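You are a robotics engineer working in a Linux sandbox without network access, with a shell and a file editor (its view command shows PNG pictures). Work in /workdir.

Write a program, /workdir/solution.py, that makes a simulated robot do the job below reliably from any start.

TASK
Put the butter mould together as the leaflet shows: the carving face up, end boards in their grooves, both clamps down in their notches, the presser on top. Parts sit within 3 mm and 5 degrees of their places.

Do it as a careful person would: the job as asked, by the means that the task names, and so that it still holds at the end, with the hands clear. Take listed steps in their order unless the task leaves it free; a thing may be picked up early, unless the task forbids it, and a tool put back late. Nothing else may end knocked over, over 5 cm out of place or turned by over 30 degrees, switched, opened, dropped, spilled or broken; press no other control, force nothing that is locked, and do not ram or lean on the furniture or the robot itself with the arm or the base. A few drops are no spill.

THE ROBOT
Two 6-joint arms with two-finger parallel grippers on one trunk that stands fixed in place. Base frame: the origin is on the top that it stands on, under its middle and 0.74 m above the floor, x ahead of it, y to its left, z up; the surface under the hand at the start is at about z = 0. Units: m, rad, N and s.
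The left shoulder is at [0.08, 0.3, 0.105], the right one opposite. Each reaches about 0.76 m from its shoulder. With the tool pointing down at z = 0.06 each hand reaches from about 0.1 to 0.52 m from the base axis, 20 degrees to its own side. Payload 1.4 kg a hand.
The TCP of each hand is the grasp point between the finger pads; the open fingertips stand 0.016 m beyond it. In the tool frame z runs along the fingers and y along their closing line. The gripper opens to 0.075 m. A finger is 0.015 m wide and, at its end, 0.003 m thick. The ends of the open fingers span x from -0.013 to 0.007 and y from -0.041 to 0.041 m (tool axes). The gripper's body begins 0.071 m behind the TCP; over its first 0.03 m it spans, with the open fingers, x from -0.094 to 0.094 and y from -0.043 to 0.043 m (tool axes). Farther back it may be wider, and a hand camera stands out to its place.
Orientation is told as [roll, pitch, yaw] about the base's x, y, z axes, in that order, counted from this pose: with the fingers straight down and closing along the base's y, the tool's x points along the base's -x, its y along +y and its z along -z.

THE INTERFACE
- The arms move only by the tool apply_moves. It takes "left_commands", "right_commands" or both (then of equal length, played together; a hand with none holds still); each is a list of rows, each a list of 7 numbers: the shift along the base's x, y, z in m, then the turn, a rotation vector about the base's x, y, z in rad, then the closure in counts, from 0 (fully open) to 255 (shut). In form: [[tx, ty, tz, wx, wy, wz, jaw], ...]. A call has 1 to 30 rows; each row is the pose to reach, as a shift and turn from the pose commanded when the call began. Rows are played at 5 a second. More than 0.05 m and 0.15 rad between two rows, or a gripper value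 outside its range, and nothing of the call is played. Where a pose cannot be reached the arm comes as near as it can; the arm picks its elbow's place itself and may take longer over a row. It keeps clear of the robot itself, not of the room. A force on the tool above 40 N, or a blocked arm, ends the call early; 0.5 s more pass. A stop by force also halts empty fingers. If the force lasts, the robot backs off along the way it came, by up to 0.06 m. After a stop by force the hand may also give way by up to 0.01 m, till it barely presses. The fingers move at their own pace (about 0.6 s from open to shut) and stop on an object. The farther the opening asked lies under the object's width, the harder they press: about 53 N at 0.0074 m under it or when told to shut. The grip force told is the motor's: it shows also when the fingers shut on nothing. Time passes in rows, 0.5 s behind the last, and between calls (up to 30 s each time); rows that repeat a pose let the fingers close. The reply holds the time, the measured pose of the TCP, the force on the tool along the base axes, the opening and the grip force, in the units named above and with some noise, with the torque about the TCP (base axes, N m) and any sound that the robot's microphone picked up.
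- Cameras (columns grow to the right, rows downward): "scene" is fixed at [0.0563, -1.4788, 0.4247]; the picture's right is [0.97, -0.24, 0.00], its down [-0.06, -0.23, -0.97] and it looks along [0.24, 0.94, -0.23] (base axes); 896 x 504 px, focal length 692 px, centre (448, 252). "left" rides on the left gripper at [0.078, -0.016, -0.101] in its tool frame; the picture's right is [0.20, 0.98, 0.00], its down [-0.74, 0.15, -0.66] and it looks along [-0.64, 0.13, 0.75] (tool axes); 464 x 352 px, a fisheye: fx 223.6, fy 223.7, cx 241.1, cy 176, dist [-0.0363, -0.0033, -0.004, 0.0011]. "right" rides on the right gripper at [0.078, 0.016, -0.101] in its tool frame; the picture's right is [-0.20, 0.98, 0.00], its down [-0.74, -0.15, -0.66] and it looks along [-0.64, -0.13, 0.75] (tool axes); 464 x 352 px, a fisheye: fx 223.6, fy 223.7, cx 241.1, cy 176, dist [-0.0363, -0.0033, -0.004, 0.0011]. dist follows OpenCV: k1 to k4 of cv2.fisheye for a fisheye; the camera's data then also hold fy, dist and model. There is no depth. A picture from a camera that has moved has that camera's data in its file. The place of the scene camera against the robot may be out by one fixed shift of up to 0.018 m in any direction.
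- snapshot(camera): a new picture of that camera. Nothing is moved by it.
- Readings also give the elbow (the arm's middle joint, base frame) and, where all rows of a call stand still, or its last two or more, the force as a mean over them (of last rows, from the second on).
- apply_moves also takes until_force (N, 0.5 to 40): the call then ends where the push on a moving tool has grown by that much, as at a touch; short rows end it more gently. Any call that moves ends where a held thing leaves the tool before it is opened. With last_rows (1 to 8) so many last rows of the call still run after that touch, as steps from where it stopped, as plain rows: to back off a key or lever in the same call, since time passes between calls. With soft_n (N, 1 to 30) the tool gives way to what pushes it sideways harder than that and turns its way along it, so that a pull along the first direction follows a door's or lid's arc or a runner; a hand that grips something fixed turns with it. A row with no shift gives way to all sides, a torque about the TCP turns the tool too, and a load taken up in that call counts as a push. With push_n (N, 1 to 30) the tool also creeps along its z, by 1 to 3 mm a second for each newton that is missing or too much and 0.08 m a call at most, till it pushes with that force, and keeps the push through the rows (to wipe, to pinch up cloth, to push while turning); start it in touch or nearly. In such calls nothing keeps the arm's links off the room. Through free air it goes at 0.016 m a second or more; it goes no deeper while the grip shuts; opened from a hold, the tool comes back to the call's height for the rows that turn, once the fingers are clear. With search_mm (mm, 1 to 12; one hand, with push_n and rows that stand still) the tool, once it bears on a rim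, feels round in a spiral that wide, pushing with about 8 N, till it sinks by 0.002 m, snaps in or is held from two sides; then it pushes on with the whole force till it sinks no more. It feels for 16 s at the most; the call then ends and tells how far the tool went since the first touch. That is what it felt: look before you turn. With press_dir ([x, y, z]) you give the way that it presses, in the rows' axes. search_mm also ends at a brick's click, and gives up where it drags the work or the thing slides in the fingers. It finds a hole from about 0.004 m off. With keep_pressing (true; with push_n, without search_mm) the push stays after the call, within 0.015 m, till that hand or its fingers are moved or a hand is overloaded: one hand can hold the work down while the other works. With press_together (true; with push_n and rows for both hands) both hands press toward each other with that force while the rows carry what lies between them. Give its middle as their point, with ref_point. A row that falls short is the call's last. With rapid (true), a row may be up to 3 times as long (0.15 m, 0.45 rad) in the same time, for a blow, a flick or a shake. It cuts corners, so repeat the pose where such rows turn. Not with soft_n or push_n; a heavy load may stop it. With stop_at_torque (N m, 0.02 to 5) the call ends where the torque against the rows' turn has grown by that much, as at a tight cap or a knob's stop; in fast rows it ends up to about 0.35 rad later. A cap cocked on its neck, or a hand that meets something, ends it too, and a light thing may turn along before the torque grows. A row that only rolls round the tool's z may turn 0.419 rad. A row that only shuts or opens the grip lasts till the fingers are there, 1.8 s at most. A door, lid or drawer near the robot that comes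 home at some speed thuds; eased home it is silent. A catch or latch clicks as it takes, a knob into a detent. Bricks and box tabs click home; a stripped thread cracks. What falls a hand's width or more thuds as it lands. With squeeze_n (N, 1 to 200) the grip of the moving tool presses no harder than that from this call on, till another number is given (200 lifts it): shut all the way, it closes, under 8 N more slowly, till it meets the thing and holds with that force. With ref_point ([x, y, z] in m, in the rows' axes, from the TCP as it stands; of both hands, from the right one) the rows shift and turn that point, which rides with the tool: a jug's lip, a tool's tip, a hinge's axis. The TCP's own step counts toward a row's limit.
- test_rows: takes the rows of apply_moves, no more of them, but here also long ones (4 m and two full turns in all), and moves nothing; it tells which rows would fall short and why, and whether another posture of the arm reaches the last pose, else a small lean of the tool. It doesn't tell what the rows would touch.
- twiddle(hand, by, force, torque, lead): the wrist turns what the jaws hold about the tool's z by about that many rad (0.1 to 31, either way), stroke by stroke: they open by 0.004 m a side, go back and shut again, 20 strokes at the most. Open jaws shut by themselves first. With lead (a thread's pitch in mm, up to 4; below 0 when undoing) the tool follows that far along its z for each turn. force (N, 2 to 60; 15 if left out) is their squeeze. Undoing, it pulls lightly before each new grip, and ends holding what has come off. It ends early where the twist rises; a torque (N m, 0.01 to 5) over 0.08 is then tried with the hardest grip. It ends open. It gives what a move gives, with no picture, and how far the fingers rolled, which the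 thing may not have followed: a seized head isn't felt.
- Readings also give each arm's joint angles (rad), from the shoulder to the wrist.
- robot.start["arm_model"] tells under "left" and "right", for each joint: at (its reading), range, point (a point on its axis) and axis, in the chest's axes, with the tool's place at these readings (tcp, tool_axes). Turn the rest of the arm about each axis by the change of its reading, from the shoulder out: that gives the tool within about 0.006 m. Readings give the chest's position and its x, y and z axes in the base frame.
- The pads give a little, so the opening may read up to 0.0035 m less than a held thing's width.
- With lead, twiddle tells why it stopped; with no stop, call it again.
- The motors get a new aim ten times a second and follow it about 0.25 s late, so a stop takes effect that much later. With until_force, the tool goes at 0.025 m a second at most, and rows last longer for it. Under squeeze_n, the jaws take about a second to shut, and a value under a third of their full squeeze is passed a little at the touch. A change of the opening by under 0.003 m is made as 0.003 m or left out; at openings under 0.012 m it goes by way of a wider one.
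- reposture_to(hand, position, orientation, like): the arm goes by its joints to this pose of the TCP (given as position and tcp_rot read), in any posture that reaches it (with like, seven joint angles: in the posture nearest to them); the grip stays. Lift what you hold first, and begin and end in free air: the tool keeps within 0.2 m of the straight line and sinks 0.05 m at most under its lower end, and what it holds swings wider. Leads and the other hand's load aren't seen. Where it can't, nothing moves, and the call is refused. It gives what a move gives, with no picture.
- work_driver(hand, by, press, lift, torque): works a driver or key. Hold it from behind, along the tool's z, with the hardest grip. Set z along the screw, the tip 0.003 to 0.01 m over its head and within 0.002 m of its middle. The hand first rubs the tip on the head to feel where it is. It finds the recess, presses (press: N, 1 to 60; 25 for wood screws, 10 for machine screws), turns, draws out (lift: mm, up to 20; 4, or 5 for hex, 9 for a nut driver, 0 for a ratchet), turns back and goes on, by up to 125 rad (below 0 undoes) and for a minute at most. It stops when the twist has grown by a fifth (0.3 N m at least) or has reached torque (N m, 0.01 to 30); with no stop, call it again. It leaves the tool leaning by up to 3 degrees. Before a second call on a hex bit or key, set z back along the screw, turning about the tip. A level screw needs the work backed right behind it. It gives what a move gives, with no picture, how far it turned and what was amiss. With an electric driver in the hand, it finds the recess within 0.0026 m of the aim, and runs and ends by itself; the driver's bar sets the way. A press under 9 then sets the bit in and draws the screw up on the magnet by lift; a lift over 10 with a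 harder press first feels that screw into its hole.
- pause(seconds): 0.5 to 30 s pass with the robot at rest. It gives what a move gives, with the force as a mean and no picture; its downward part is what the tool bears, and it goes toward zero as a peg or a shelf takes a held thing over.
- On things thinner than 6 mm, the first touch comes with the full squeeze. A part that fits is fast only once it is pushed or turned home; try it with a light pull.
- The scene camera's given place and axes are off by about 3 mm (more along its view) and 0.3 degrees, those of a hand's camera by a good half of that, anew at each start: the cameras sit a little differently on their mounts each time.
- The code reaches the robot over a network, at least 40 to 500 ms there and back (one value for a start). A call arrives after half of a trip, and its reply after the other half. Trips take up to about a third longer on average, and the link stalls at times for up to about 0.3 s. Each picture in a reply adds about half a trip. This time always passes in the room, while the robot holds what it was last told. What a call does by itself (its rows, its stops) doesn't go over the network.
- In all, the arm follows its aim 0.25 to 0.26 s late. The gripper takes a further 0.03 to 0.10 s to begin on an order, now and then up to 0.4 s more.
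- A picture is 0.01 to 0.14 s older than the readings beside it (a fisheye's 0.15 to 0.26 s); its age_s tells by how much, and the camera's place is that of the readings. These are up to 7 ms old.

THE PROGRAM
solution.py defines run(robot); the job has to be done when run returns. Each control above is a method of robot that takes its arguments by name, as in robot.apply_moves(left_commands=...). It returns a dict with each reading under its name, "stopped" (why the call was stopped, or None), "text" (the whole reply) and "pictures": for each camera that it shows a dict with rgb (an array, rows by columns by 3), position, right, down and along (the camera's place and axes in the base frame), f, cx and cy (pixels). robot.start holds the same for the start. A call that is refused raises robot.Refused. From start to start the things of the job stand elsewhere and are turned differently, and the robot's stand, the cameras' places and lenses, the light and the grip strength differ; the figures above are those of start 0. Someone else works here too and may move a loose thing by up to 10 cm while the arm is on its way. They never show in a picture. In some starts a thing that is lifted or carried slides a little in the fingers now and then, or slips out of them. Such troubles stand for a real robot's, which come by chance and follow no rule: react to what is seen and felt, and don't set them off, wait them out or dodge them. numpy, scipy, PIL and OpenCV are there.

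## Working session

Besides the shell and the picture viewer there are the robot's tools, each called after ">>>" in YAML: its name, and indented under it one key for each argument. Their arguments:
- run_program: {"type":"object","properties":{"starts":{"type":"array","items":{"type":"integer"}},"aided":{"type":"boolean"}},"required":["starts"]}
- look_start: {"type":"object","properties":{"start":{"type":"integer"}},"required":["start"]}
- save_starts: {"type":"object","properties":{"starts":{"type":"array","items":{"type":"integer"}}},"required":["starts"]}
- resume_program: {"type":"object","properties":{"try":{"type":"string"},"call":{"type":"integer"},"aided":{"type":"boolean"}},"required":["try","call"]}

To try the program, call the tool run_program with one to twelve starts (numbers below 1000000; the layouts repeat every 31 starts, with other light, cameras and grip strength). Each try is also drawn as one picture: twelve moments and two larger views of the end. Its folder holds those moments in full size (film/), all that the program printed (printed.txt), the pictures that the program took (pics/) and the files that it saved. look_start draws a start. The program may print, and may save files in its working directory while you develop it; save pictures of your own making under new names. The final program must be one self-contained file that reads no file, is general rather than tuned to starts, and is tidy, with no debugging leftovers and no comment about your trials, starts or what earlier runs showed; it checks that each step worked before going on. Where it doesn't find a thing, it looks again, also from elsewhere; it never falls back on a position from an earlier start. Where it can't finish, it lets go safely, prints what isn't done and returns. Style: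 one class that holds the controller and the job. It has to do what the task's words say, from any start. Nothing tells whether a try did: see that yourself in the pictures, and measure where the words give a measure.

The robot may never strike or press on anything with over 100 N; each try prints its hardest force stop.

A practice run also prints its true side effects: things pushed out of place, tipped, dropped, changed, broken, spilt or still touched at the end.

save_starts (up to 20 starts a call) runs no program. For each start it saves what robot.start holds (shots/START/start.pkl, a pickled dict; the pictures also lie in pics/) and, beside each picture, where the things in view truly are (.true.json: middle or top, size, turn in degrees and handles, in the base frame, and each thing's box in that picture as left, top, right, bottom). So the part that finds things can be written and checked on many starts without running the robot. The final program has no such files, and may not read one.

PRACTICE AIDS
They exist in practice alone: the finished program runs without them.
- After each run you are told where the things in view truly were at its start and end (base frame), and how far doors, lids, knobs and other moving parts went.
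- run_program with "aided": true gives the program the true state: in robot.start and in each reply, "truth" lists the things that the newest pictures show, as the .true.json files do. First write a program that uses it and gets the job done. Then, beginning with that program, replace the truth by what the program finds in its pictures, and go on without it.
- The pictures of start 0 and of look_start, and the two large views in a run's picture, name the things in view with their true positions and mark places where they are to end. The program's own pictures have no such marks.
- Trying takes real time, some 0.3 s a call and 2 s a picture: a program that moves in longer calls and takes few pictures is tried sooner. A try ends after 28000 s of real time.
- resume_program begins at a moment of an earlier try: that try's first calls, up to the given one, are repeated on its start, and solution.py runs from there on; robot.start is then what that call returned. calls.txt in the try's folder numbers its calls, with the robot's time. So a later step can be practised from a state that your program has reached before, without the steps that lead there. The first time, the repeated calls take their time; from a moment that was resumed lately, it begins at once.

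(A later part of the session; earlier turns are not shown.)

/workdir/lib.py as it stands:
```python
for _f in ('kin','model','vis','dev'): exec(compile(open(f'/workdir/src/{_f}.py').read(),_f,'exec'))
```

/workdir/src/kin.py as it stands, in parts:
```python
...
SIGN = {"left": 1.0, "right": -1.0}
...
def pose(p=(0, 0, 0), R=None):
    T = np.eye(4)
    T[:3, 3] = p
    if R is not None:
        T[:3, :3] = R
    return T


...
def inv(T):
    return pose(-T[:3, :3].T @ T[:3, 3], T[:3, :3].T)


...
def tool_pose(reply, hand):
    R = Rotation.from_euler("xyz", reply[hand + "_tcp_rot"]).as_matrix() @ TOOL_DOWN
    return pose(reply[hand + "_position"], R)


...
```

```bash
cd /workdir && cat src/exp3.py && cat errm.py && cat reach.py && cat v/layouts.txt
```

```text
import pickle
np.set_printoptions(precision=2,suppress=True,linewidth=200)
def run(robot):
    h='right'; log=[]
    T0=pose((0.3,-0.15,0.12),rot((0.15,-0.2,0))@rot((0,0,0.3))@TOOL_DOWN)
    r=robot.reposture_to(hand=h,position=list(T0[:3,3]),orientation=list(tcp_rot(T0)))
    st=dict(cmd=T0)
    def go(qs,tag):
        c=st['cmd'];rows=[]
        for q in qs:
            T=forward(h,q)[0]; rows.append(list(T[:3,3]-c[:3,3])+list(rotvec(T@inv(c)))+[0])
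        r=robot.apply_moves(right_commands=rows); st['cmd']=T
        q=joints(h,tool_pose(r,h)); log.append((tag,qs[-1],q,r['right_joint angles'],r['right_force'],r['t'])); return q
    q0=joints(h,T0)
    # slow ramps
    for d in list(range(0,24))+list(range(24,-1,-1)):
        q=go([q0+np.radians(0.1)*d*np.array([.5,1,-1,1,.7,.7])],'ramp'); print('ramp',d,np.degrees(q-q0))
    rng=np.random.default_rng(0)
    band=np.radians([.2,.65,.5,.38,.22,.33])
    for k in range(6):
        qt=q0+np.radians(rng.normal(size=6)*1.0)
        q=go([qt]*2,'x')
        for n,top in ((6,2.2),(12,2.2),(20,2.0)):
            amp=np.linspace(top,0.6,n)*(-1)**np.arange(n)
            q=go([qt+a*band for a in amp]+[qt],'dither'); print('dither',n,np.degrees(q-qt),(forward(h,q)[0]-forward(h,qt)[0])[:3,3]*1000)
        amp=np.repeat(np.linspace(2,0.6,12)*(-1)**np.arange(12),2)
        q=go([qt+a*band for a in amp]+[qt],'dither2'); print('dither slow',np.degrees(q-qt),(forward(h,q)[0]-forward(h,qt)[0])[:3,3]*1000)
    for k in range(4):
        qt=q0+np.radians(rng.normal(size=6)*1.0)
        q=go([qt]*2,'x')
        for i in range(5):
            e=qt-q
            q=go([np.where(np.abs(e)>np.radians(.06),qt+np.sign(e)*band,q)],'band'); print('band',i,np.degrees(q-qt),(forward(h,q)[0]-forward(h,qt)[0])[:3,3]*1000)
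    pickle.dump(log,open('log.pkl','wb'))
from lib import *
V=pickle.load(open('v/views0.pkl','rb'))
B=truth_bodies(json.load(open('shots/0/pics/000_scene.true.json'))['things'])
for b in B: b['free']=freedom([.0004,.0004,0],[0,0,.3])
data={'left':[],'right':[]}
for i,v in enumerate(V[:25]):
    view=mkview(v);r=fit(view,B); h=v['hand']
    T=r['C']@inv(view['mount']); q=joints(h,view['tool']); qc=joints(h,v['cmd'])
    assert np.abs(forward(h,q)[0]-view['tool']).max()<1e-6
    data[h].append((q,qc,T))
from scipy.optimize import least_squares
def model(h,q,qc,p):
    T,F=forward(h,q)
    com=[(F[1][0]+F[2][0])/2,(F[2][0]+F[3][0])/2,F[4][0]+T[:3,2]*0.05];m=[1.2,1.0,1.1]
    tau=np.array([sum(np.cross(c-F[j][0],[0,0,-9.8*mm])@F[j][1] for c,mm,k in zip(com,m,(1,2,5)) if k>=j) for j in range(6)])
    T,_=forward(h,q+p['off']+p['sag']*tau+p['back']*np.sign(q-qc))
    S=pose((0.06,0.3*SIGN[h],0))
    return S@twist(p['base'])@inv(S)@T@twist(p['tool'])
sig=dict(off=[.06]*6,sag=[.01]*6,back=[.005]*6,base=[.01]*3+[.03]*3,tool=[.005]*3+[.03]*3)
for use in (['off'],['off','sag'],['off','tool'],['off','base'],['off','tool','base'],['off','tool','sag'],['off','tool','sag','base'],['off','tool','sag','base','back'],['tool','base']):
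  for h in data:
    def un(x):
        p={k:np.zeros(6) for k in sig}
        for i,k in enumerate(use): p[k]=x[6*i:6*i+6]*sig[k]
        return p
    def res(x):
        p=un(x);o=[]
        for q,qc,T in data[h]:
            M=model(h,q,qc,p); o+=list((M[:3,3]-T[:3,3])/.0005)+list(rotvec(M@inv(T))/.003)
        return np.r_[o,x]
    r=least_squares(res,np.zeros(6*len(use))); e=r.fun[:-len(r.x)].reshape(-1,6)
    print(use,h,'mm',(e[:,:3].std(0)*.5).round(2),'deg',np.degrees(e[:,3:].std(0)*.003).round(2))
    if len(use)>=3 or use[0]=='tool': print('     ',{k:(np.r_[v[:3]*1000,np.degrees(v[3:])] if k in('tool','base') else np.degrees(v)).round(1).tolist() for k,v in un(r.x).items() if k in use})
from lib import *
import sys
def grips(kind):
    top,depth={'side':(.068,.028),'end':(.058,.022),'clamp':(.052,.013),'plate':(.016,.013),'presser':(.06,.022),'base':(.02,.009)}[kind]
    out=[];tl=[]
    for yaw in (np.arange(0,360,30) if kind=='presser' else (0,180)):
        for a in (-10,0,10,15,20,25,30):
            R=rot((0,0,np.radians(yaw)))@rot((0,-np.radians(a),0))@TOOL_DOWN
            out.append(pose((0,0,top-depth),R)@pose((0,0,-.016)));tl.append(a)
    return np.array(out),np.array(tl)
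UP=lambda T,z: T+pose((0,0,z))-np.eye(4)
seats={'plate':[[flat(0,0,.02,a) for a in (0,np.pi)]],'side':[[flat(0,-.0345,.01,0)],[flat(0,.0345,.01,np.pi)]],
'end':[[flat(x,0,.02,a) for a in (np.pi/2,-np.pi/2)] for x in(.06,-.06)],'clamp':[[flat(x,0,.038,a) for a in (np.pi/2,-np.pi/2)] for x in(.078,-.078)],'presser':[[flat(0,0,.066,a) for a in (0,np.pi)]]}
entry={'plate':.025,'side':.04,'end':.068,'clamp':.05,'presser':.034}
for s in range(31):
    B=truth_bodies(json.load(open(f'shots/{s}/pics/000_scene.true.json'))['things'])
    c=np.array([(x,y,a) for x in np.arange(.18,.36,.02) for y in np.arange(-.16,.26,.02) for a in np.radians(np.arange(-90,90,15))])
    Ts=np.array([flat(x,y,0,a) for x,y,a in c])
    pts=np.array([(x,y,0,1) for x in np.linspace(-.11,.11,7) for y in (-.062,0,.062)]).T
    ok=np.ones(len(c),bool)
    for b in B:
        if b['kind'] in('rack','tray'):
            L=inv(b['T'])@Ts@pts; ok&=(np.maximum(np.abs(L[:,0])-.135,np.abs(L[:,1])-.14)>.015).all(1)
    ok&=(np.hypot((Ts@pts)[:,0],(Ts@pts)[:,1])>.1).all(1)
    c=c[ok];Ts=Ts[ok];res={};pk={}
    for kind in seats:
        Gs,tl=grips(kind);parts=[b for b in B if b['kind']==kind];M={}
        pick=[{h:np.minimum(margin(joints(h,p['T']@Gs)),margin(joints(h,UP(p['T']@Gs,.025)))) for h in SIGN} for p in parts]
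        pk[kind]=[round(max(v.max() for v in p.values()),2) for p in pick]
        for j,opts in enumerate(seats[kind]):
            put={h:np.max([np.minimum(margin(joints(h,(Ts@o)[:,None]@Gs)),margin(joints(h,UP((Ts@o)[:,None]@Gs,entry[kind])))) for o in opts],0) for h in SIGN}
            for i in range(len(parts)):
                M[i,j]=np.max([(np.minimum(np.minimum(put[h],pick[i][h]),.25)-np.abs(tl)*.002).max(1) for h in SIGN],0)
        res[kind]=M[0,0] if len(parts)==1 else np.maximum(np.minimum(M[0,0],M[1,1]),np.minimum(M[0,1],M[1,0]))
    tot=np.min(list(res.values()),0)+.1*np.mean(list(res.values()),0);k=tot.argmax()
    print(s,c[k,:2].round(2),round(np.degrees(c[k,2])),{n:float(v[k].round(2)) for n,v in res.items()},'pick',{k:[float(x) for x in v] for k,v in pk.items() if min(v)<.25})
p=pickle.load(open('shots/0/start.pkl','rb'))['pictures']['scene']
for u,v in ((774,219),(656,417),(734,402)):
    d=p['along']+p['right']*(u-448)/p['f']+p['down']*(v-252)/p['f']; print(p['position']+d*(-.72-p['position'][1])/d[1])
--- 0 [0.398, 0.2959, 0.1045] [0.398, -0.2957, 0.1206] [ 0.0563 -1.4788  0.4247]
    butter mould base [0.343, -0.142, 0.014] [0.22, 0.124, 0.028] -41.0 0
    grooved mould side [0.279, 0.217, 0.042] [0.18, 0.013, 0.068] 93.0 0
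    mould end board [0.426, 0.283, 0.037] [0.065, 0.01, 0.058] -87.0 0
    mould clamp [0.28, -0.369, 0.034] [0.105, 0.012, 0.052] -90.0 0
    grooved mould side [0.349, 0.221, 0.042] [0.18, 0.013, 0.068] 93.0 0
    mould end board [0.432, 0.168, 0.037] [0.065, 0.01, 0.058] -87.0 0
    mould clamp [0.28, -0.501, 0.034] [0.105, 0.012, 0.052] -90.0 0
    carved print plate [0.352, -0.409, 0.016] [0.109, 0.055, 0.016] -64.0 0
    butter presser [0.458, -0.435, 0.038] [0.132, 0.082, 0.06] -90.0 0
    mould side board [0.374, 0.222, 0.009] [0.27, 0.28, 0.017] -87.0 0
    mould presser board [0.38, -0.435, 0.008] [0.27, 0.28, 0.015] -90.0 0
    butter mould leaflet [0.627, -0.51, 0.133] [0.42, 0.193, 0.265] -90.0 0
    small blue t-shirt [0.325, -0.695, 0.035] None None None
--- 1 [0.3985, 0.2962, 0.1148] [0.3975, -0.2961, 0.1205] [-0.3763  0.875   0.7243]
    butter mould base [0.32, -0.152, 0.014] [0.22, 0.124, 0.028] 64.0 0
    grooved mould side [0.302, 0.223, 0.042] [0.18, 0.013, 0.068] 79.0 0
    mould end board [0.46, 0.251, 0.037] [0.065, 0.01, 0.058] -101.0 0
    mould clamp [0.28, -0.369, 0.034] [0.105, 0.012, 0.052] -90.0 0
    grooved mould side [0.371, 0.209, 0.042] [0.18, 0.013, 0.068] 79.0 0
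    mould end board [0.438, 0.137, 0.037] [0.065, 0.01, 0.058] -101.0 0
    mould clamp [0.28, -0.501, 0.034] [0.105, 0.012, 0.052] -90.0 0
    carved print plate [0.341, -0.356, 0.016] [0.109, 0.055, 0.016] 95.0 0
    butter presser [0.382, -0.511, 0.038] [0.132, 0.082, 0.06] -179.0 0
    mould side board [0.395, 0.205, 0.009] [0.27, 0.28, 0.017] -101.0 0
    mould presser board [0.38, -0.435, 0.008] [0.27, 0.28, 0.015] -90.0 0
    butter mould leaflet [0.627, -0.51, 0.133] [0.42, 0.193, 0.265] -90.0 0
    small blue t-shirt [0.325, -0.695, 0.035] None None None
--- 2 [0.3967, 0.2962, 0.1141] [0.2152, -0.513, 0.1197] [-0.2287  0.6237  0.7106]
    butter mould base [0.271, -0.089, 0.014] [0.22, 0.124, 0.028] -21.0 0
    grooved mould side [0.273, 0.238, 0.042] [0.18, 0.013, 0.068] 116.0 0
    mould end board [0.383, 0.355, 0.037] [0.065, 0.01, 0.058] -64.0 0
    mould clamp [0.23, -0.369, 0.034] [0.105, 0.012, 0.052] -90.0 0
    grooved mould side [0.336, 0.268, 0.042] [0.18, 0.013, 0.068] 116.0 0
    mould end board [0.433, 0.25, 0.037] [0.065, 0.01, 0.058] -64.0 0
    mould clamp [0.23, -0.501, 0.034] [0.105, 0.012, 0.052] -90.0 0
    carved print plate [0.305, -0.435, 0.016] [0.109, 0.055, 0.016] -90.0 0
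    butter presser [0.408, -0.435, 0.038] [0.132, 0.082, 0.06] -90.0 0
    mould side board [0.358, 0.279, 0.009] [0.27, 0.28, 0.017] -64.0 0
    mould presser board [0.33, -0.435, 0.008] [0.27, 0.28, 0.015] -90.0 0
    small blue t-shirt [0.275, -0.695, 0.035] None None None
    butter mould leaflet [0.577, -0.51, 0.133] [0.42, 0.193, 0.265] -90.0 0
--- 3 [0.3969, 0.2953, 0.1148] [0.3968, -0.296, 0.1205] [-0.176   0.7385  0.4292]
    butter mould base [0.304, -0.128, 0.014] [0.22, 0.124, 0.028] -131.0 0
    grooved mould side [0.254, 0.242, 0.042] [0.18, 0.013, 0.068] 95.0 0
    mould end board [0.399, 0.313, 0.037] [0.065, 0.01, 0.058] -85.0 0
    mould clamp [0.23, -0.419, 0.034] [0.105, 0.012, 0.052] -90.0 0
    grooved mould side [0.324, 0.248, 0.042] [0.18, 0.013, 0.068] 95.0 0
    mould end board [0.409, 0.197, 0.037] [0.065, 0.01, 0.058] -85.0 0
    mould clamp [0.23, -0.551, 0.034] [0.105, 0.012, 0.052] -90.0 0
    carved print plate [0.306, -0.534, 0.016] [0.109, 0.055, 0.016] 110.0 0
    butter presser [0.394, -0.336, 0.036] [0.132, 0.082, 0.06] 7.0 12
    mould side board [0.349, 0.25, 0.009] [0.27, 0.28, 0.017] -85.0 0
    mould presser board [0.33, -0.485, 0.008] [0.27, 0.28, 0.015] -90.0 0
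    butter mould leaflet [0.577, -0.56, 0.133] [0.42, 0.193, 0.265] -90.0 0
--- 4 [0.1879, 0.6292, 0.1136] [0.3973, -0.2954, 0.1208] [-0.7253 -1.2341  0.6231]
    butter mould base [0.321, 0.279, 0.014] [0.22, 0.124, 0.028] 4.0 0
    grooved mould side [0.313, 0.517, 0.042] [0.18, 0.013, 0.068] 94.0 0
    mould end board [0.458, 0.586, 0.037] [0.065, 0.01, 0.058] -86.0 0
    mould clamp [0.28, -0.069, 0.034] [0.105, 0.012, 0.052] -90.0 0
    grooved mould side [0.383, 0.522, 0.042] [0.18, 0.013, 0.068] 94.0 0
    mould end board [0.467, 0.47, 0.037] [0.065, 0.01, 0.058] -86.0 0
    mould clamp [0.28, -0.201, 0.034] [0.105, 0.012, 0.052] -90.0 0
    carved print plate [0.37, -0.25, 0.016] [0.109, 0.055, 0.016] 177.0 0
    butter presser [0.426, -0.062, 0.038] [0.132, 0.082, 0.06] -102.0 0
    small blue t-shirt [0.325, -0.395, 0.035] None None None
    mould presser board [0.38, -0.135, 0.008] [0.27, 0.28, 0.015] -90.0 0
    butter mould leaflet [0.627, -0.21, 0.133] [0.42, 0.193, 0.265] -90.0 0
    mould side board [0.408, 0.524, 0.009] [0.27, 0.28, 0.017] -86.0 0
    stoneware vinegar cruet [0.37, -0.289, -0.313] [0.047, 0.047, 0.114] -90.0 0
--- 5 [0.3975, 0.2958, 0.1154] [0.3972, -0.296, 0.1206] [-0.5508 -1.0782  0.7272]
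    butter mould base [0.253, -0.099, 0.014] [0.22, 0.124, 0.028] 156.0 0
    grooved mould side [0.277, 0.216, 0.042] [0.18, 0.013, 0.068] 111.0 0
    mould end board [0.396, 0.324, 0.037] [0.065, 0.01, 0.058] -69.0 0
    mould clamp [0.23, -0.319, 0.034] [0.105, 0.012, 0.052] -90.0 0
    grooved mould side [0.342, 0.241, 0.042] [0.18, 0.013, 0.068] 111.0 0
    mould end board [0.438, 0.216, 0.037] [0.065, 0.01, 0.058] -69.0 0
    mould clamp [0.23, -0.451, 0.034] [0.105, 0.012, 0.052] -90.0 0
    carved print plate [0.302, -0.429, 0.016] [0.109, 0.055, 0.016] -111.0 0
    butter presser [0.408, -0.385, 0.038] [0.132, 0.082, 0.06] -90.0 0
    mould side board [0.366, 0.25, 0.009] [0.27, 0.28, 0.017] -69.0 0
    mould presser board [0.33, -0.385, 0.008] [0.27, 0.28, 0.015] -90.0 0
    butter mould leaflet [0.577, -0.46, 0.133] [0.42, 0.193, 0.265] -90.0 0
    small blue t-shirt [0.275, -0.645, 0.035] None None None
--- 6 [0.3981, 0.2959, 0.1154] [0.3974, -0.2959, 0.121] [-0.5326 -1.2545  0.6054]
    butter mould base [0.186, -0.106, 0.014] [0.22, 0.124, 0.028] 130.0 0
    grooved mould side [0.202, 0.247, 0.042] [0.18, 0.013, 0.068] 98.0 0
    mould end board [0.343, 0.324, 0.037] [0.065, 0.01, 0.058] -82.0 0
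    mould clamp [0.18, -0.369, 0.034] [0.105, 0.012, 0.052] -90.0 0
    grooved mould side [0.271, 0.256, 0.042] [0.18, 0.013, 0.068] 98.0 0
    mould end board [0.358, 0.209, 0.037] [0.065, 0.01, 0.058] -82.0 0
    mould clamp [0.18, -0.501, 0.034] [0.105, 0.012, 0.052] -90.0 0
    carved print plate [0.316, -0.318, 0.016] [0.109, 0.055, 0.016] 170.0 0
    butter presser [0.308, -0.511, 0.038] [0.132, 0.082, 0.06] 2.0 0
    mould side board [0.296, 0.26, 0.009] [0.27, 0.28, 0.017] -82.0 0
    mould presser board [0.28, -0.435, 0.008] [0.27, 0.28, 0.015] -90.0 0
    butter mould leaflet [0.535, -0.525, 0.133] [0.42, 0.193, 0.265] -90.0 0
    linen napkin [0.831, -0.212, 0.14] None None None
    small blue t-shirt [0.225, -0.695, 0.035] None None None
--- 7 [0.3968, 0.2956, 0.129] [0.3986, -0.2959, 0.1279] [-0.7894 -1.1017  0.5099]
    butter mould base [0.248, -0.098, 0.014] [0.22, 0.124, 0.028] 159.0 0
    grooved mould side [0.227, 0.224, 0.042] [0.18, 0.013, 0.068] 102.0 0
    mould end board [0.362, 0.312, 0.037] [0.065, 0.01, 0.058] -78.0 0
    mould clamp [0.18, -0.419, 0.034] [0.105, 0.012, 0.052] -90.0 0
    grooved mould side [0.296, 0.239, 0.042] [0.18, 0.013, 0.068] 102.0 0
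    mould end board [0.386, 0.199, 0.037] [0.065, 0.01, 0.058] -78.0 0
    mould clamp [0.18, -0.551, 0.034] [0.105, 0.012, 0.052] -90.0 0
    carved print plate [0.313, -0.344, 0.015] [0.109, 0.055, 0.016] 73.0 7
    butter presser [0.358, -0.485, 0.038] [0.132, 0.082, 0.06] -90.0 0
    mould side board [0.32, 0.244, 0.009] [0.27, 0.28, 0.017] -78.0 0
    mould presser board [0.28, -0.485, 0.008] [0.27, 0.28, 0.015] -90.0 0
    butter mould leaflet [0.534, -0.551, 0.133] [0.42, 0.193, 0.265] -90.0 0
    linen napkin [0.831, -0.262, 0.14] None None None
--- 8 [0.3973, 0.2957, 0.1195] [0.3966, -0.296, 0.1214] [-0.4055 -0.7254  0.5124]
    butter mould base [0.24, -0.055, 0.014] [0.22, 0.124, 0.028] 174.0 0
    grooved mould side [0.295, 0.234, 0.042] [0.18, 0.013, 0.068] 99.0 0
    mould end board [0.433, 0.316, 0.037] [0.065, 0.01, 0.058] -81.0 0
    mould clamp [0.28, -0.269, 0.034] [0.105, 0.012, 0.052] -90.0 0
< truncated lines 225-338 >
...ooved mould side [0.327, 0.238, 0.042] [0.18, 0.013, 0.068] 88.0 0
    mould end board [0.405, 0.178, 0.037] [0.065, 0.01, 0.058] -92.0 0
    mould clamp [0.23, -0.551, 0.034] [0.105, 0.012, 0.052] -90.0 0
    carved print plate [0.339, -0.345, 0.015] [0.109, 0.055, 0.016] -132.0 7
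    butter presser [0.408, -0.485, 0.038] [0.132, 0.082, 0.06] -90.0 0
    mould side board [0.352, 0.237, 0.009] [0.27, 0.28, 0.017] -92.0 0
    mould presser board [0.33, -0.485, 0.008] [0.27, 0.28, 0.015] -90.0 0
    butter mould leaflet [0.579, -0.551, 0.133] [0.42, 0.193, 0.265] -90.0 0
--- 17 [0.3968, 0.2961, 0.1152] [0.1911, -0.5278, 0.1202] [-0.449  -0.8392  0.3488]
    butter mould base [0.308, -0.151, 0.014] [0.22, 0.124, 0.028] -33.0 0
    grooved mould side [0.295, 0.266, 0.042] [0.18, 0.013, 0.068] 61.0 0
    mould end board [0.454, 0.245, 0.037] [0.065, 0.01, 0.058] -119.0 0
    mould clamp [0.28, -0.369, 0.034] [0.105, 0.012, 0.052] -90.0 0
    grooved mould side [0.356, 0.232, 0.042] [0.18, 0.013, 0.068] 61.0 0
    mould end board [0.399, 0.143, 0.037] [0.065, 0.01, 0.058] -119.0 0
    mould clamp [0.28, -0.501, 0.034] [0.105, 0.012, 0.052] -90.0 0
    carved print plate [0.355, -0.435, 0.016] [0.109, 0.055, 0.016] -90.0 0
    butter presser [0.453, -0.501, 0.038] [0.132, 0.082, 0.06] 75.0 0
    mould side board [0.378, 0.22, 0.009] [0.27, 0.28, 0.017] -119.0 0
    small blue t-shirt [0.325, -0.695, 0.035] None None None
    mould presser board [0.38, -0.435, 0.008] [0.27, 0.28, 0.015] -90.0 0
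    butter mould leaflet [0.627, -0.51, 0.133] [0.42, 0.193, 0.265] -90.0 0
--- 18 [0.3969, 0.2963, 0.1145] [0.2055, -0.5188, 0.1204] [-0.2117  0.6734  0.5357]
    butter mould base [0.304, -0.138, 0.014] [0.22, 0.124, 0.028] -128.0 0
    grooved mould side [0.326, 0.274, 0.042] [0.18, 0.013, 0.068] 70.0 0
    mould end board [0.487, 0.278, 0.037] [0.065, 0.01, 0.058] -110.0 0
    mould clamp [0.28, -0.369, 0.034] [0.105, 0.012, 0.052] -90.0 0
    grooved mould side [0.392, 0.251, 0.042] [0.18, 0.013, 0.068] 70.0 0
    mould end board [0.448, 0.169, 0.037] [0.065, 0.01, 0.058] -110.0 0
    mould clamp [0.28, -0.501, 0.034] [0.105, 0.012, 0.052] -90.0 0
    carved print plate [0.362, -0.509, 0.016] [0.109, 0.055, 0.016] 93.0 0
    butter presser [0.458, -0.435, 0.038] [0.132, 0.082, 0.06] -90.0 0
    mould side board [0.416, 0.242, 0.009] [0.27, 0.28, 0.017] -110.0 0
    mould presser board [0.38, -0.435, 0.008] [0.27, 0.28, 0.015] -90.0 0
    small blue t-shirt [0.325, -0.695, 0.035] None None None
    butter mould leaflet [0.627, -0.51, 0.133] [0.42, 0.193, 0.265] -90.0 0
--- 19 [0.3973, 0.2959, 0.1157] [0.3974, -0.2958, 0.1204] [ 0.109  -1.1268  0.4579]
    butter mould base [0.194, -0.079, 0.014] [0.22, 0.124, 0.028] -42.0 0
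    grooved mould side [0.184, 0.264, 0.042] [0.18, 0.013, 0.068] 91.0 0
    mould end board [0.333, 0.324, 0.037] [0.065, 0.01, 0.058] -89.0 0
    mould clamp [0.18, -0.369, 0.034] [0.105, 0.012, 0.052] -90.0 0
    grooved mould side [0.254, 0.265, 0.042] [0.18, 0.013, 0.068] 91.0 0
    mould end board [0.335, 0.208, 0.037] [0.065, 0.01, 0.058] -89.0 0
    mould clamp [0.18, -0.501, 0.034] [0.105, 0.012, 0.052] -90.0 0
    carved print plate [0.253, -0.287, 0.015] [0.109, 0.055, 0.016] 123.0 6
    butter presser [0.367, -0.422, 0.038] [0.132, 0.082, 0.06] 95.0 0
    mould side board [0.279, 0.265, 0.009] [0.27, 0.28, 0.017] -89.0 0
    mould presser board [0.28, -0.435, 0.008] [0.27, 0.28, 0.015] -90.0 0
    butter mould leaflet [0.527, -0.51, 0.133] [0.42, 0.193, 0.265] -90.0 0
    linen napkin [0.831, -0.212, 0.14] None None None
    small blue t-shirt [0.225, -0.695, 0.035] None None None
--- 20 [0.173, 0.5351, 0.1188] [0.398, -0.2961, 0.1209] [-0.6439 -1.2744  0.6704]
    butter mould base [0.351, 0.195, 0.014] [0.22, 0.124, 0.028] -14.0 0
    grooved mould side [0.306, 0.516, 0.042] [0.18, 0.013, 0.068] 76.0 0
    mould end board [0.466, 0.535, 0.037] [0.065, 0.01, 0.058] -104.0 0
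    mould clamp [0.28, -0.069, 0.034] [0.105, 0.012, 0.052] -90.0 0
    grooved mould side [0.374, 0.499, 0.042] [0.18, 0.013, 0.068] 76.0 0
    mould end board [0.437, 0.423, 0.037] [0.065, 0.01, 0.058] -104.0 0
    mould clamp [0.28, -0.201, 0.034] [0.105, 0.012, 0.052] -90.0 0
    carved print plate [0.355, -0.135, 0.016] [0.109, 0.055, 0.016] -90.0 0
    butter presser [0.458, -0.135, 0.038] [0.132, 0.082, 0.06] -90.0 0
    small blue t-shirt [0.325, -0.395, 0.035] None None None
    mould presser board [0.38, -0.135, 0.008] [0.27, 0.28, 0.015] -90.0 0
    butter mould leaflet [0.627, -0.21, 0.133] [0.42, 0.193, 0.265] -90.0 0
    mould side board [0.398, 0.492, 0.009] [0.27, 0.28, 0.017] -104.0 0
    stoneware vinegar cruet [0.37, -0.289, -0.313] [0.047, 0.047, 0.114] -90.0 0
--- 21 [0.3981, 0.2958, 0.1162] [0.2119, -0.5159, 0.1203] [-0.354   0.5647  0.4815]
    butter mould base [0.329, -0.117, 0.014] [0.22, 0.124, 0.028] 57.0 0
    grooved mould side [0.307, 0.236, 0.042] [0.18, 0.013, 0.068] 95.0 0
    mould end board [0.451, 0.307, 0.037] [0.065, 0.01, 0.058] -85.0 0
    mould clamp [0.28, -0.369, 0.034] [0.105, 0.012, 0.052] -90.0 0
    grooved mould side [0.376, 0.242, 0.042] [0.18, 0.013, 0.068] 95.0 0
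    mould end board [0.461, 0.192, 0.037] [0.065, 0.01, 0.058] -85.0 0
    mould clamp [0.28, -0.501, 0.034] [0.105, 0.012, 0.052] -90.0 0
    carved print plate [0.461, -0.296, 0.015] [0.109, 0.055, 0.016] 6.0 14
    butter presser [0.458, -0.435, 0.038] [0.132, 0.082, 0.06] -90.0 0
    mould side board [0.401, 0.245, 0.009] [0.27, 0.28, 0.017] -85.0 0
    mould presser board [0.38, -0.435, 0.008] [0.27, 0.28, 0.015] -90.0 0
    small blue t-shirt [0.325, -0.695, 0.035] None None None
    butter mould leaflet [0.631, -0.486, 0.133] [0.42, 0.193, 0.265] -91.0 0
--- 22 [0.3976, 0.2964, 0.1264] [0.159, -0.5387, 0.1233] [-0.338  -0.3756  1.4395]
    butter mould base [0.238, -0.189, 0.014] [0.22, 0.124, 0.028] 59.0 0
    grooved mould side [0.212, 0.216, 0.042] [0.18, 0.013, 0.068] 87.0 0
    mould end board [0.365, 0.265, 0.037] [0.065, 0.01, 0.058] -93.0 0
    mould clamp [0.18, -0.419, 0.034] [0.105, 0.012, 0.052] -90.0 0
    grooved mould side [0.282, 0.212, 0.042] [0.18, 0.013, 0.068] 87.0 0
    mould end board [0.358, 0.149, 0.037] [0.065, 0.01, 0.058] -93.0 0
    mould clamp [0.18, -0.551, 0.034] [0.105, 0.012, 0.052] -90.0 0
    carved print plate [0.255, -0.485, 0.016] [0.109, 0.055, 0.016] -90.0 0
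    butter presser [0.358, -0.485, 0.038] [0.132, 0.082, 0.06] -90.0 0
    mould side board [0.307, 0.21, 0.009] [0.27, 0.28, 0.017] -93.0 0
    mould presser board [0.28, -0.485, 0.008] [0.27, 0.28, 0.015] -90.0 0
    small blue t-shirt [0.225, -0.745, 0.035] None None None
    butter mould leaflet [0.527, -0.56, 0.133] [0.42, 0.193, 0.265] -90.0 0
--- 23 [0.3972, 0.2962, 0.1281] [0.3995, -0.2963, 0.1275] [-0.6424 -1.0968  0.5427]
    butter mould base [0.308, -0.14, 0.014] [0.22, 0.124, 0.028] 115.0 0
    grooved mould side [0.309, 0.294, 0.042] [0.18, 0.013, 0.068] 62.0 0
    mould end board [0.469, 0.276, 0.037] [0.065, 0.01, 0.058] -118.0 0
    mould clamp [0.28, -0.369, 0.034] [0.105, 0.012, 0.052] -90.0 0
    grooved mould side [0.371, 0.262, 0.042] [0.18, 0.013, 0.068] 62.0 0
    mould end board [0.415, 0.173, 0.037] [0.065, 0.01, 0.058] -118.0 0
    mould clamp [0.28, -0.501, 0.034] [0.105, 0.012, 0.052] -90.0 0
    carved print plate [0.368, -0.43, 0.016] [0.109, 0.055, 0.016] 83.0 0
    butter presser [0.458, -0.435, 0.038] [0.132, 0.082, 0.06] -90.0 0
    mould side board [0.393, 0.25, 0.009] [0.27, 0.28, 0.017] -118.0 0
    mould presser board [0.38, -0.435, 0.008] [0.27, 0.28, 0.015] -90.0 0
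    butter mould leaflet [0.627, -0.51, 0.133] [0.42, 0.193, 0.265] -90.0 0
    small blue t-shirt [0.325, -0.695, 0.035] None None None
--- 24 [0.396, 0.2959, 0.1155] [0.397, -0.2965, 0.1208] [-0.396   0.5885  0.4159]
    butter mould base [0.307, -0.082, 0.014] [0.22, 0.124, 0.028] 171.0 0
    grooved mould side [0.321, 0.226, 0.042] [0.18, 0.013, 0.068] 119.0 0
    mould end board [0.424, 0.349, 0.037] [0.065, 0.01, 0.058] -61.0 0
    mould clamp [0.28, -0.269, 0.034] [0.105, 0.012, 0.052] -90.0 0
    grooved mould side [0.382, 0.26, 0.042] [0.18, 0.013, 0.068] 119.0 0
    mould end board [0.48, 0.248, 0.037] [0.065, 0.01, 0.058] -61.0 0
    mould clamp [0.28, -0.401, 0.034] [0.105, 0.012, 0.052] -90.0 0
    carved print plate [0.347, -0.258, 0.016] [0.109, 0.055, 0.016] 117.0 0
    butter presser [0.428, -0.401, 0.038] [0.132, 0.082, 0.06] -94.0 0
    mould side board [0.404, 0.272, 0.009] [0.27, 0.28, 0.017] -61.0 0
    mould presser board [0.38, -0.335, 0.008] [0.27, 0.28, 0.015] -90.0 0
    butter mould leaflet [0.627, -0.41, 0.133] [0.42, 0.193, 0.265] -90.0 0
    small blue t-shirt [0.325, -0.595, 0.035] None None None
--- 25 [0.397, 0.2954, 0.1153] [0.3981, -0.296, 0.1206] [-0.5782  0.9124  0.4968]
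    butter mould base [0.294, -0.072, 0.014] [0.22, 0.124, 0.028] 180.0 0
    grooved mould side [0.293, 0.317, 0.042] [0.18, 0.013, 0.068] 87.0 0
    mould end board [0.446, 0.367, 0.037] [0.065, 0.01, 0.058] -93.0 0
    mould clamp [0.28, -0.269, 0.034] [0.105, 0.012, 0.052] -90.0 0
    grooved mould side [0.363, 0.313, 0.042] [0.18, 0.013, 0.068] 87.0 0
    mould end board [0.44, 0.251, 0.037] [0.065, 0.01, 0.058] -93.0 0
    mould clamp [0.28, -0.401, 0.034] [0.105, 0.012, 0.052] -90.0 0
    carved print plate [0.355, -0.335, 0.016] [0.109, 0.055, 0.016] -90.0 0
    butter presser [0.458, -0.335, 0.038] [0.132, 0.082, 0.06] -90.0 0
    mould side board [0.388, 0.312, 0.009] [0.27, 0.28, 0.017] -93.0 0
    mould presser board [0.38, -0.335, 0.008] [0.27, 0.28, 0.015] -90.0 0
    butter mould leaflet [0.631, -0.417, 0.133] [0.42, 0.193, 0.265] -90.0 0
    small blue t-shirt [0.325, -0.595, 0.035] None None None
--- 26 [0.2071, 0.6214, 0.113] [0.3978, -0.2958, 0.1206] [-0.2383 -0.7377  0.3294]
    butter mould base [0.314, 0.218, 0.014] [0.22, 0.124, 0.028] -5.0 0
    grooved mould side [0.328, 0.495, 0.042] [0.18, 0.013, 0.068] 88.0 0
    mould end board [0.48, 0.546, 0.037] [0.065, 0.01, 0.058] -92.0 0
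    mould clamp [0.28, -0.069, 0.034] [0.105, 0.012, 0.052] -90.0 0
    grooved mould side [0.398, 0.492, 0.042] [0.18, 0.013, 0.068] 88.0 0
    mould end board [0.475, 0.431, 0.037] [0.065, 0.01, 0.058] -92.0 0
    mould clamp [0.28, -0.201, 0.034] [0.105, 0.012, 0.052] -90.0 0
    carved print plate [0.434, -0.064, 0.016] [0.109, 0.055, 0.016] -17.0 0
    butter presser [0.451, -0.215, 0.038] [0.132, 0.082, 0.06] 78.0 0
    small blue t-shirt [0.325, -0.395, 0.035] None None None
    mould presser board [0.38, -0.135, 0.008] [0.27, 0.28, 0.015] -90.0 0
    butter mould leaflet [0.63, -0.238, 0.133] [0.42, 0.193, 0.265] -91.0 0
    mould side board [0.423, 0.491, 0.009] [0.27, 0.28, 0.017] -92.0 0
--- 27 [0.3975, 0.2961, 0.1212] [0.3971, -0.2958, 0.1204] [-0.3679 -0.9027  0.5935]
    butter mould base [0.252, -0.084, 0.014] [0.22, 0.124, 0.028] -170.0 0
    grooved mould side [0.229, 0.251, 0.042] [0.18, 0.013, 0.068] 68.0 0
    mould end board [0.39, 0.249, 0.037] [0.065, 0.01, 0.058] -112.0 0
    mould clamp [0.18, -0.369, 0.034] [0.105, 0.012, 0.052] -90.0 0
    grooved mould side [0.294, 0.225, 0.042] [0.18, 0.013, 0.068] 68.0 0
    mould end board [0.346, 0.141, 0.037] [0.065, 0.01, 0.058] -112.0 0
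    mould clamp [0.18, -0.501, 0.034] [0.105, 0.012, 0.052] -90.0 0
    carved print plate [0.249, -0.366, 0.016] [0.109, 0.055, 0.016] -101.0 0
    butter presser [0.358, -0.435, 0.038] [0.132, 0.082, 0.06] -90.0 0
    mould side board [0.317, 0.216, 0.009] [0.27, 0.28, 0.017] -112.0 0
    mould presser board [0.28, -0.435, 0.008] [0.27, 0.28, 0.015] -90.0 0
    butter mould leaflet [0.527, -0.51, 0.133] [0.42, 0.193, 0.265] -90.0 0
    linen napkin [0.831, -0.212, 0.14] None None None
    small blue t-shirt [0.225, -0.695, 0.035] None None None
--- 28 [0.3958, 0.2958, 0.1111] [0.398, -0.2959, 0.1198] [-0.2575  0.6609  0.4216]
    butter mould base [0.274, -0.084, 0.014] [0.22, 0.124, 0.028] 156.0 0
    grooved mould side [0.252, 0.218, 0.042] [0.18, 0.013, 0.068] 86.0 0
    mould end board [0.406, 0.266, 0.037] [0.065, 0.01, 0.058] -94.0 0
    mould clamp [0.23, -0.419, 0.034] [0.105, 0.012, 0.052] -90.0 0
    grooved mould side [0.322, 0.214, 0.042] [0.18, 0.013, 0.068] 86.0 0
    mould end board [0.398, 0.15, 0.037] [0.065, 0.01, 0.058] -94.0 0
    mould clamp [0.23, -0.551, 0.034] [0.105, 0.012, 0.052] -90.0 0
    carved print plate [0.319, -0.577, 0.016] [0.109, 0.055, 0.016] 85.0 0
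    butter presser [0.408, -0.485, 0.038] [0.132, 0.082, 0.06] -90.0 0
    mould side board [0.347, 0.212, 0.009] [0.27, 0.28, 0.017] -94.0 0
    mould presser board [0.33, -0.485, 0.008] [0.27, 0.28, 0.015] -90.0 0
    butter mould leaflet [0.584, -0.556, 0.133] [0.42, 0.193, 0.265] -91.0 0
--- 29 [0.1873, 0.6284, 0.1084] [0.3977, -0.2962, 0.1231] [-0.498  -1.3697  0.6419]
    butter mould base [0.349, 0.251, 0.014] [0.22, 0.124, 0.028] -121.0 0
    grooved mould side [0.304, 0.596, 0.042] [0.18, 0.013, 0.068] 73.0 0
    mould end board [0.464, 0.606, 0.037] [0.065, 0.01, 0.058] -107.0 0
    mould clamp [0.28, -0.069, 0.034] [0.105, 0.012, 0.052] -90.0 0
    grooved mould side [0.371, 0.575, 0.042] [0.18, 0.013, 0.068] 73.0 0
    mould end board [0.429, 0.495, 0.037] [0.065, 0.01, 0.058] -107.0 0
    mould clamp [0.28, -0.201, 0.034] [0.105, 0.012, 0.052] -90.0 0
    carved print plate [0.35, -0.059, 0.016] [0.109, 0.055, 0.016] 84.0 0
    butter presser [0.454, -0.073, 0.038] [0.132, 0.082, 0.06] 104.0 0
    small blue t-shirt [0.325, -0.395, 0.035] None None None
    mould presser board [0.38, -0.135, 0.008] [0.27, 0.28, 0.015] -90.0 0
    mould side board [0.394, 0.567, 0.009] [0.27, 0.28, 0.017] -107.0 0
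    butter mould leaflet [0.627, -0.21, 0.133] [0.42, 0.193, 0.265] -90.0 0
--- 30 [0.1599, 0.5413, 0.1248] [0.397, -0.2956, 0.1208] [-0.6712 -1.2671  0.684 ]
    butter mould base [0.296, 0.294, 0.014] [0.22, 0.124, 0.028] -103.0 0
    grooved mould side [0.308, 0.584, 0.042] [0.18, 0.013, 0.068] 99.0 0
    mould end board [0.448, 0.664, 0.037] [0.065, 0.01, 0.058] -81.0 0
    mould clamp [0.28, -0.069, 0.034] [0.105, 0.012, 0.052] -90.0 0
    grooved mould side [0.377, 0.595, 0.042] [0.18, 0.013, 0.068] 99.0 0
    mould end board [0.465, 0.549, 0.037] [0.065, 0.01, 0.058] -81.0 0
    mould clamp [0.28, -0.201, 0.034] [0.105, 0.012, 0.052] -90.0 0
    carved print plate [0.355, -0.204, 0.016] [0.109, 0.055, 0.016] -110.0 0
    butter presser [0.458, -0.135, 0.038] [0.132, 0.082, 0.06] -90.0 0
    small blue t-shirt [0.325, -0.395, 0.035] None None None
    mould presser board [0.38, -0.135, 0.008] [0.27, 0.28, 0.015] -90.0 0
    butter mould leaflet [0.631, -0.224, 0.133] [0.42, 0.193, 0.265] -91.0 0
    mould side board [0.402, 0.599, 0.009] [0.27, 0.28, 0.017] -81.0 0
    stoneware vinegar cruet [0.37, -0.289, -0.313] [0.047, 0.047, 0.114] -90.0 0
```

View /workdir/start0/pics/000_scene.png

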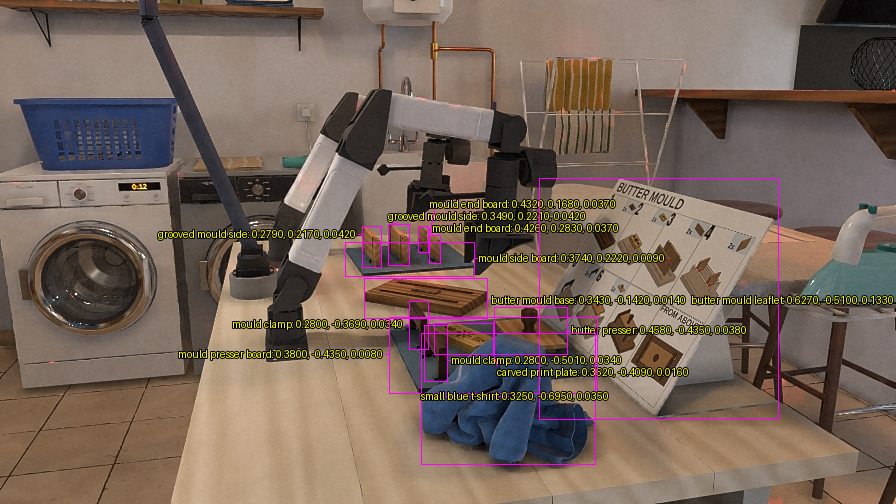

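```bash
cd /workdir && cat shots/0/pics/000_scene.true.json | head -c 5000; echo; ls runs runs/*; cat src/exp1.py
```

```text
{"time_s": 0.0, "things": [{"name": "butter mould base", "centre": [0.343, -0.142, 0.014], "size": [0.22, 0.124, 0.028], "yaw": -41.0, "tilt": 0, "foot_top_z": [0.0, 0.028], "box": [364, 278, 487, 318]}, {"name": "grooved mould side", "centre": [0.279, 0.217, 0.042], "size": [0.18, 0.013, 0.068], "yaw": 93.0, "tilt": 0, "foot_top_z": [0.008, 0.076], "box": [362, 226, 381, 267]}, {"name": "mould end board", "centre": [0.426, 0.283, 0.037], "size": [0.065, 0.01, 0.058], "yaw": -87.0, "tilt": 0, "foot_top_z": [0.008, 0.066], "box": [418, 226, 428, 252]}, {"name": "mould clamp", "centre": [0.28, -0.369, 0.034], "size": [0.105, 0.012, 0.052], "yaw": -90.0, "tilt": 0, "foot_top_z": [0.008, 0.06], "box": [409, 301, 428, 349]}, {"name": "grooved mould side", "centre": [0.349, 0.221, 0.042], "size": [0.18, 0.013, 0.068], "yaw": 93.0, "tilt": 0, "foot_top_z": [0.008, 0.076], "box": [388, 224, 409, 265]}, {"name": "mould end board", "centre": [0.432, 0.168, 0.037], "size": [0.065, 0.01, 0.058], "yaw": -87.0, "tilt": 0, "foot_top_z": [0.008, 0.066], "box": [429, 235, 440, 263]}, {"name": "mould clamp", "centre": [0.28, -0.501, 0.034], "size": [0.105, 0.012, 0.052], "yaw": -90.0, "tilt": 0, "foot_top_z": [0.008, 0.06], "box": [424, 325, 447, 381]}, {"name": "carved print plate", "centre": [0.352, -0.409, 0.016], "size": [0.109, 0.055, 0.016], "yaw": -64.0, "tilt": 0, "foot_top_z": [0.008, 0.024], "box": [434, 323, 493, 354]}, {"name": "butter presser", "centre": [0.458, -0.435, 0.038], "size": [0.132, 0.082, 0.06], "yaw": -90.0, "tilt": 0, "foot_top_z": [0.008, 0.068], "box": [494, 307, 567, 354]}, {"name": "mould side board", "centre": [0.374, 0.222, 0.009],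 "size": [0.27, 0.28, 0.017], "yaw": -87.0, "tilt": 0, "foot_top_z": [0.0, 0.017], "box": [345, 242, 474, 276]}, {"name": "mould presser board", "centre": [0.38, -0.435, 0.008], "size": [0.27, 0.28, 0.015], "yaw": -90.0, "tilt": 0, "foot_top_z": [0.0, 0.015], "box": [389, 317, 597, 393]}, {"name": "butter mould leaflet", "centre": [0.627, -0.51, 0.133], "size": [0.42, 0.193, 0.265], "yaw": -90.0, "tilt": 0, "foot_top_z": [0.0, 0.265], "box": [539, 178, 778, 419]}, {"name": "small blue t-shirt", "centre": [0.325, -0.695, 0.035], "corners": [[0.288, -0.599, 0.007], [0.221, -0.682, 0.011], [0.36, -0.804, 0.005], [0.444, -0.72, 0.002]], "top_z": 0.124, "own_corners": [[0.258, -0.695, 0.002], [0.313, -0.692, 0.002], [0.359, -0.79, 0.001], [0.271, -0.618, 0.001]], "lies_open": 0.21, "neck": [0.43, -0.707, 0.004], "box": [421, 333, 595, 464]}]}
runs:
003_start0
004_start0
005_start28
006_start12

runs/003_start0:
calls.txt
film
film.png
pics
printed.txt
solution.py

runs/004_start0:
calls.txt
film
film.png
pics
printed.txt
solution.py
views.pkl

runs/005_start28:
calls.txt
film
film.png
pics
printed.txt
solution.py
views.pkl

runs/006_start12:
calls.txt
film
film.png
log.pkl
pics
printed.txt
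solution.py
import pickle
def view_pose(hand, target, heading, tilt, z, up=0.3):
    """heading: direction in which the camera looks (yaw); tilt: fingers lean outward from the shoulder"""
    target=np.array(target)
    o=target[:2]-(0.06,0.3*SIGN[hand]); o/=np.linalg.norm(o)
    R=rot(np.array([o[1],-o[0],0])*np.radians(tilt))@rot((0,0,np.radians(heading)))@TOOL_DOWN
    a=np.array([-0.64,0.13*SIGN[hand],0.75]); dn=np.array([-0.74,0.15*SIGN[hand],-0.66])
    d=R@(a-up*dn); c=R@np.array([0.078,-0.016*SIGN[hand],-0.101])
    k=(target[2]-(z+c[2]))/d[2]
    return pose(target-k*d-c,R)
VIEWS=[('right',(0.343,-0.142,0.028),30,0,0.09),('right',(0.343,-0.142,0.028),-41,0,0.07),('right',(0.343,-0.142,0.028),49,0,0.06),
('right',(0.343,-0.142,0.028),139,0,0.07),('right',(0.343,-0.142,0.028),100,20,0.09),('right',(0.343,-0.142,0.028),0,30,0.09),
('right',(0.352,-0.409,0.024),-20,10,0.12),
('right',(0.28,-0.369,0.04),0,0,0.1),('right',(0.28,-0.369,0.04),0,25,0.1),('right',(0.28,-0.369,0.04),-90,0,0.1),('right',(0.28,-0.369,0.04),60,0,0.1),
('right',(0.458,-0.435,0.03),-20,10,0.1),('right',(0.458,-0.435,0.03),-80,10,0.1),('right',(0.458,-0.435,0.03),-20,35,0.11),
('left',(0.279,0.217,0.05),3,0,0.11),('left',(0.279,0.217,0.05),3,25,0.11),('left',(0.279,0.29,0.06),3,10,0.1),('left',(0.279,0.15,0.06),3,10,0.1),
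('left',(0.349,0.221,0.06),3,0,0.1),('left',(0.349,0.221,0.06),-87,0,0.1),('left',(0.349,0.221,0.06),80,0,0.1),('left',(0.349,0.221,0.06),-125,0,0.1),('left',(0.349,0.221,0.06),40,0,0.1),
('left',(0.426,0.283,0.05),3,10,0.11),('left',(0.426,0.283,0.05),-87,10,0.1)]
def run(robot):
    out=[]
    def shot(h,T):
        robot.reposture_to(hand=h,position=list(T[:3,3]),orientation=list(tcp_rot(T)))
        r=robot.pause(seconds=0.5)
        p=robot.snapshot(camera=h)['pictures'][h]
        out.append(dict(hand=h,pic=p,r=r,cmd=T))
    for v in VIEWS:
        T=view_pose(*v)
        try: shot(v[0],T)
        except robot.Refused as e: print(v,e)
    for y in (-0.4,-0.5,-0.6):
        shot('right',pose((0.52,y,0.23),rot((0,-np.radians(55),0))@TOOL_DOWN))
    pickle.dump(out,open('views.pkl','wb'))
```

```bash
cd /workdir && python3 -c "
import pickle,numpy as np
np.set_printoptions(precision=4,suppress=True,linewidth=200)
exec(open('src/kin.py').read())
for s in range(0,31,3):
    d=pickle.load(open(f'shots/{s}/start.pkl','rb'))
    o=[]
    for h in SIGN:
        p=d['pictures'][h]; C=pose(p['position'],np.array([p['right'],p['down'],p['along']]).T); m=inv(tool_pose(d,h))@C
        o+=[m[:3,3],round(p['f'],1),round(p['cx'],1),round(p['cy'],1)]
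    print(s,d['chest position'],np.round(d['chest axes'],3).ravel()[[1,2,5]],d['arm_model']['left']['joints'][0]['point'] if 'joints' in d['arm_model']['left'] else '',*o)
print(d['arm_model']['left']); print(d.keys()); print(d['pictures']['left'].keys()); print(d['text'])
"; cat runs/006_start12/calls.txt | head -5; tail -3 runs/004_start0/calls.txt | cut -c1-300
```

```text
0 [0.0001, 0.0, 0.1049] [0. 0. 0.]  [ 0.0781 -0.017  -0.1007] 223.6 241.1 176.0 [ 0.0781  0.0153 -0.1013] 223.6 241.1 176.0
3 [0.0002, 0.0001, 0.105] [0. 0. 0.]  [ 0.0785 -0.0158 -0.1007] 223.6 241.1 176.0 [ 0.0779  0.0164 -0.1014] 223.6 241.1 176.0
6 [0.0001, 0.0001, 0.105] [0. 0. 0.]  [ 0.0779 -0.0152 -0.101 ] 223.6 241.1 176.0 [ 0.0778  0.0167 -0.1011] 223.6 241.1 176.0
9 [-0.0001, -0.0002, 0.105] [0. 0. 0.]  [ 0.0775 -0.0147 -0.1003] 223.6 241.1 176.0 [ 0.0775  0.0165 -0.1012] 223.6 241.1 176.0
12 [0.0001, 0.0001, 0.105] [0. 0. 0.]  [ 0.0771 -0.0152 -0.1005] 223.6 241.1 176.0 [ 0.0775  0.0166 -0.1011] 223.6 241.1 176.0
15 [-0.0001, 0.0001, 0.1049] [0. 0. 0.]  [ 0.0788 -0.0157 -0.1007] 223.6 241.1 176.0 [ 0.0781  0.0164 -0.101 ] 223.6 241.1 176.0
18 [-0.0001, -0.0001, 0.1052] [0. 0. 0.]  [ 0.0772 -0.0165 -0.1006] 223.6 241.1 176.0 [ 0.0771  0.0158 -0.1011] 223.6 241.1 176.0
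21 [-0.0002, -0.0, 0.1051] [0. 0. 0.]  [ 0.0785 -0.0161 -0.1008] 223.6 241.1 176.0 [ 0.0782  0.0162 -0.1013] 223.6 241.1 176.0
24 [0.0001, -0.0, 0.105] [0. 0. 0.]  [ 0.0778 -0.0173 -0.1007] 223.6 241.1 176.0 [ 0.0781  0.0158 -0.1011] 223.6 241.1 176.0
27 [-0.0001, 0.0, 0.1049] [0. 0. 0.]  [ 0.0773 -0.0149 -0.1004] 223.6 241.1 176.0 [ 0.0775  0.0168 -0.1014] 223.6 241.1 176.0
30 [-0.0001, -0.0002, 0.105] [0. 0. 0.]  [ 0.077  -0.0153 -0.1008] 223.6 241.1 176.0 [ 0.0772  0.0164 -0.101 ] 223.6 241.1 176.0
{'at': [-1.0273, 0.02827, 0.0, 1.79821, 1.309, 1.58127, -1.02538], 'range': [[-2.58309, 3.01942], [-1.53589, 2.05949], [0.0, 0.0], [0.03491, 3.05433], [-1.53589, 1.53589], [0.03491, 3.10669], [-2.05949, 2.05949]], 'point': [[0.06, 0.3, -0.0409], [0.0704, 0.3171, 0.0], [0.0704, 0.3171, 0.0], [0.0742, 0.3235, 0.2639], [0.2046, 0.5393, 0.26], [0.2253, 0.5736, 0.1863], [0.2047, 0.5401, 0.1507]], 'axis': [[0.0, 0.0, -1.0], [-0.8559, 0.5172, 0.0], [0.0, 0.0, 0.0], [-0.8559, 0.5172, 0.0], [-0.8559, 0.5172, 0.0], [0.5171, 0.8559, 0.0062], [0.0057, -0.0107, 0.9999]], 'slides': [False, False, False, False, False, False, False], 'tcp': [0.1599, 0.5414, 0.02], 'tool_axes': [[-1.0, -0.0019, 0.0057], [-0.0018, 0.9999, 0.0107], [-0.0057, 0.0107, -0.9999]]}
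dict_keys(['stopped', 'text', 't', 'left_position', 'left_tcp_rot', 'left_force', 'left_wrist_torque', 'left_width', 'left_grip_force', 'left_joint angles', 'left_elbow', 'right_position', 'right_tcp_rot', 'right_force', 'right_wrist_torque', 'right_width', 'right_grip_force', 'right_joint angles', 'right_elbow', 'chest position', 'chest axes', 'pictures', 'arm_model'])
dict_keys(['position', 'right', 'down', 'along', 'f', 'cx', 'cy', 'fy', 'dist', 'model', 'age_s', 'rgb'])
t: 0.0
left_position: [0.1599, 0.5413, 0.1248]
left_tcp_rot: [0.01, 0.006, 0.002]
left_force: [-0.8, -0.2, 0.0]
left_wrist_torque: [0.0, 0.0, 0.01]
left_width: 0.075
left_grip_force: 0.0
left_joint angles: [-1.028, 0.028, 0.0, 1.798, 1.309, 1.581, -1.026]
left_elbow: [0.0739, 0.323, 0.3689]
right_position: [0.397, -0.2956, 0.1208]
right_tcp_rot: [0.007, 0.03, 0.0]
right_force: [-0.8, 1.0, -0.5]
right_wrist_torque: [-0.03, 0.01, -0.03]
right_width: 0.075
right_grip_force: 0.1
right_joint angles: [0.009, 0.457, 0.0, 1.283, 1.429, 1.564, 0.009]
right_elbow: [0.1971, -0.2989, 0.3418]
chest position: [-0.0001, -0.0002, 0.105]
chest axes: [[1.0, 0.0, 0.0], [0.0, 1.0, 0.0], [0.0, 0.0, 1.0]]
1 1.2 s reposture_to
2 2.2 s apply_moves
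3 3.3 s apply_moves
4 4.2 s apply_moves
5 5.2 s apply_moves
82 66.9 s reposture_to
83 68.0 s pause
84 68.0 s snapshot
```

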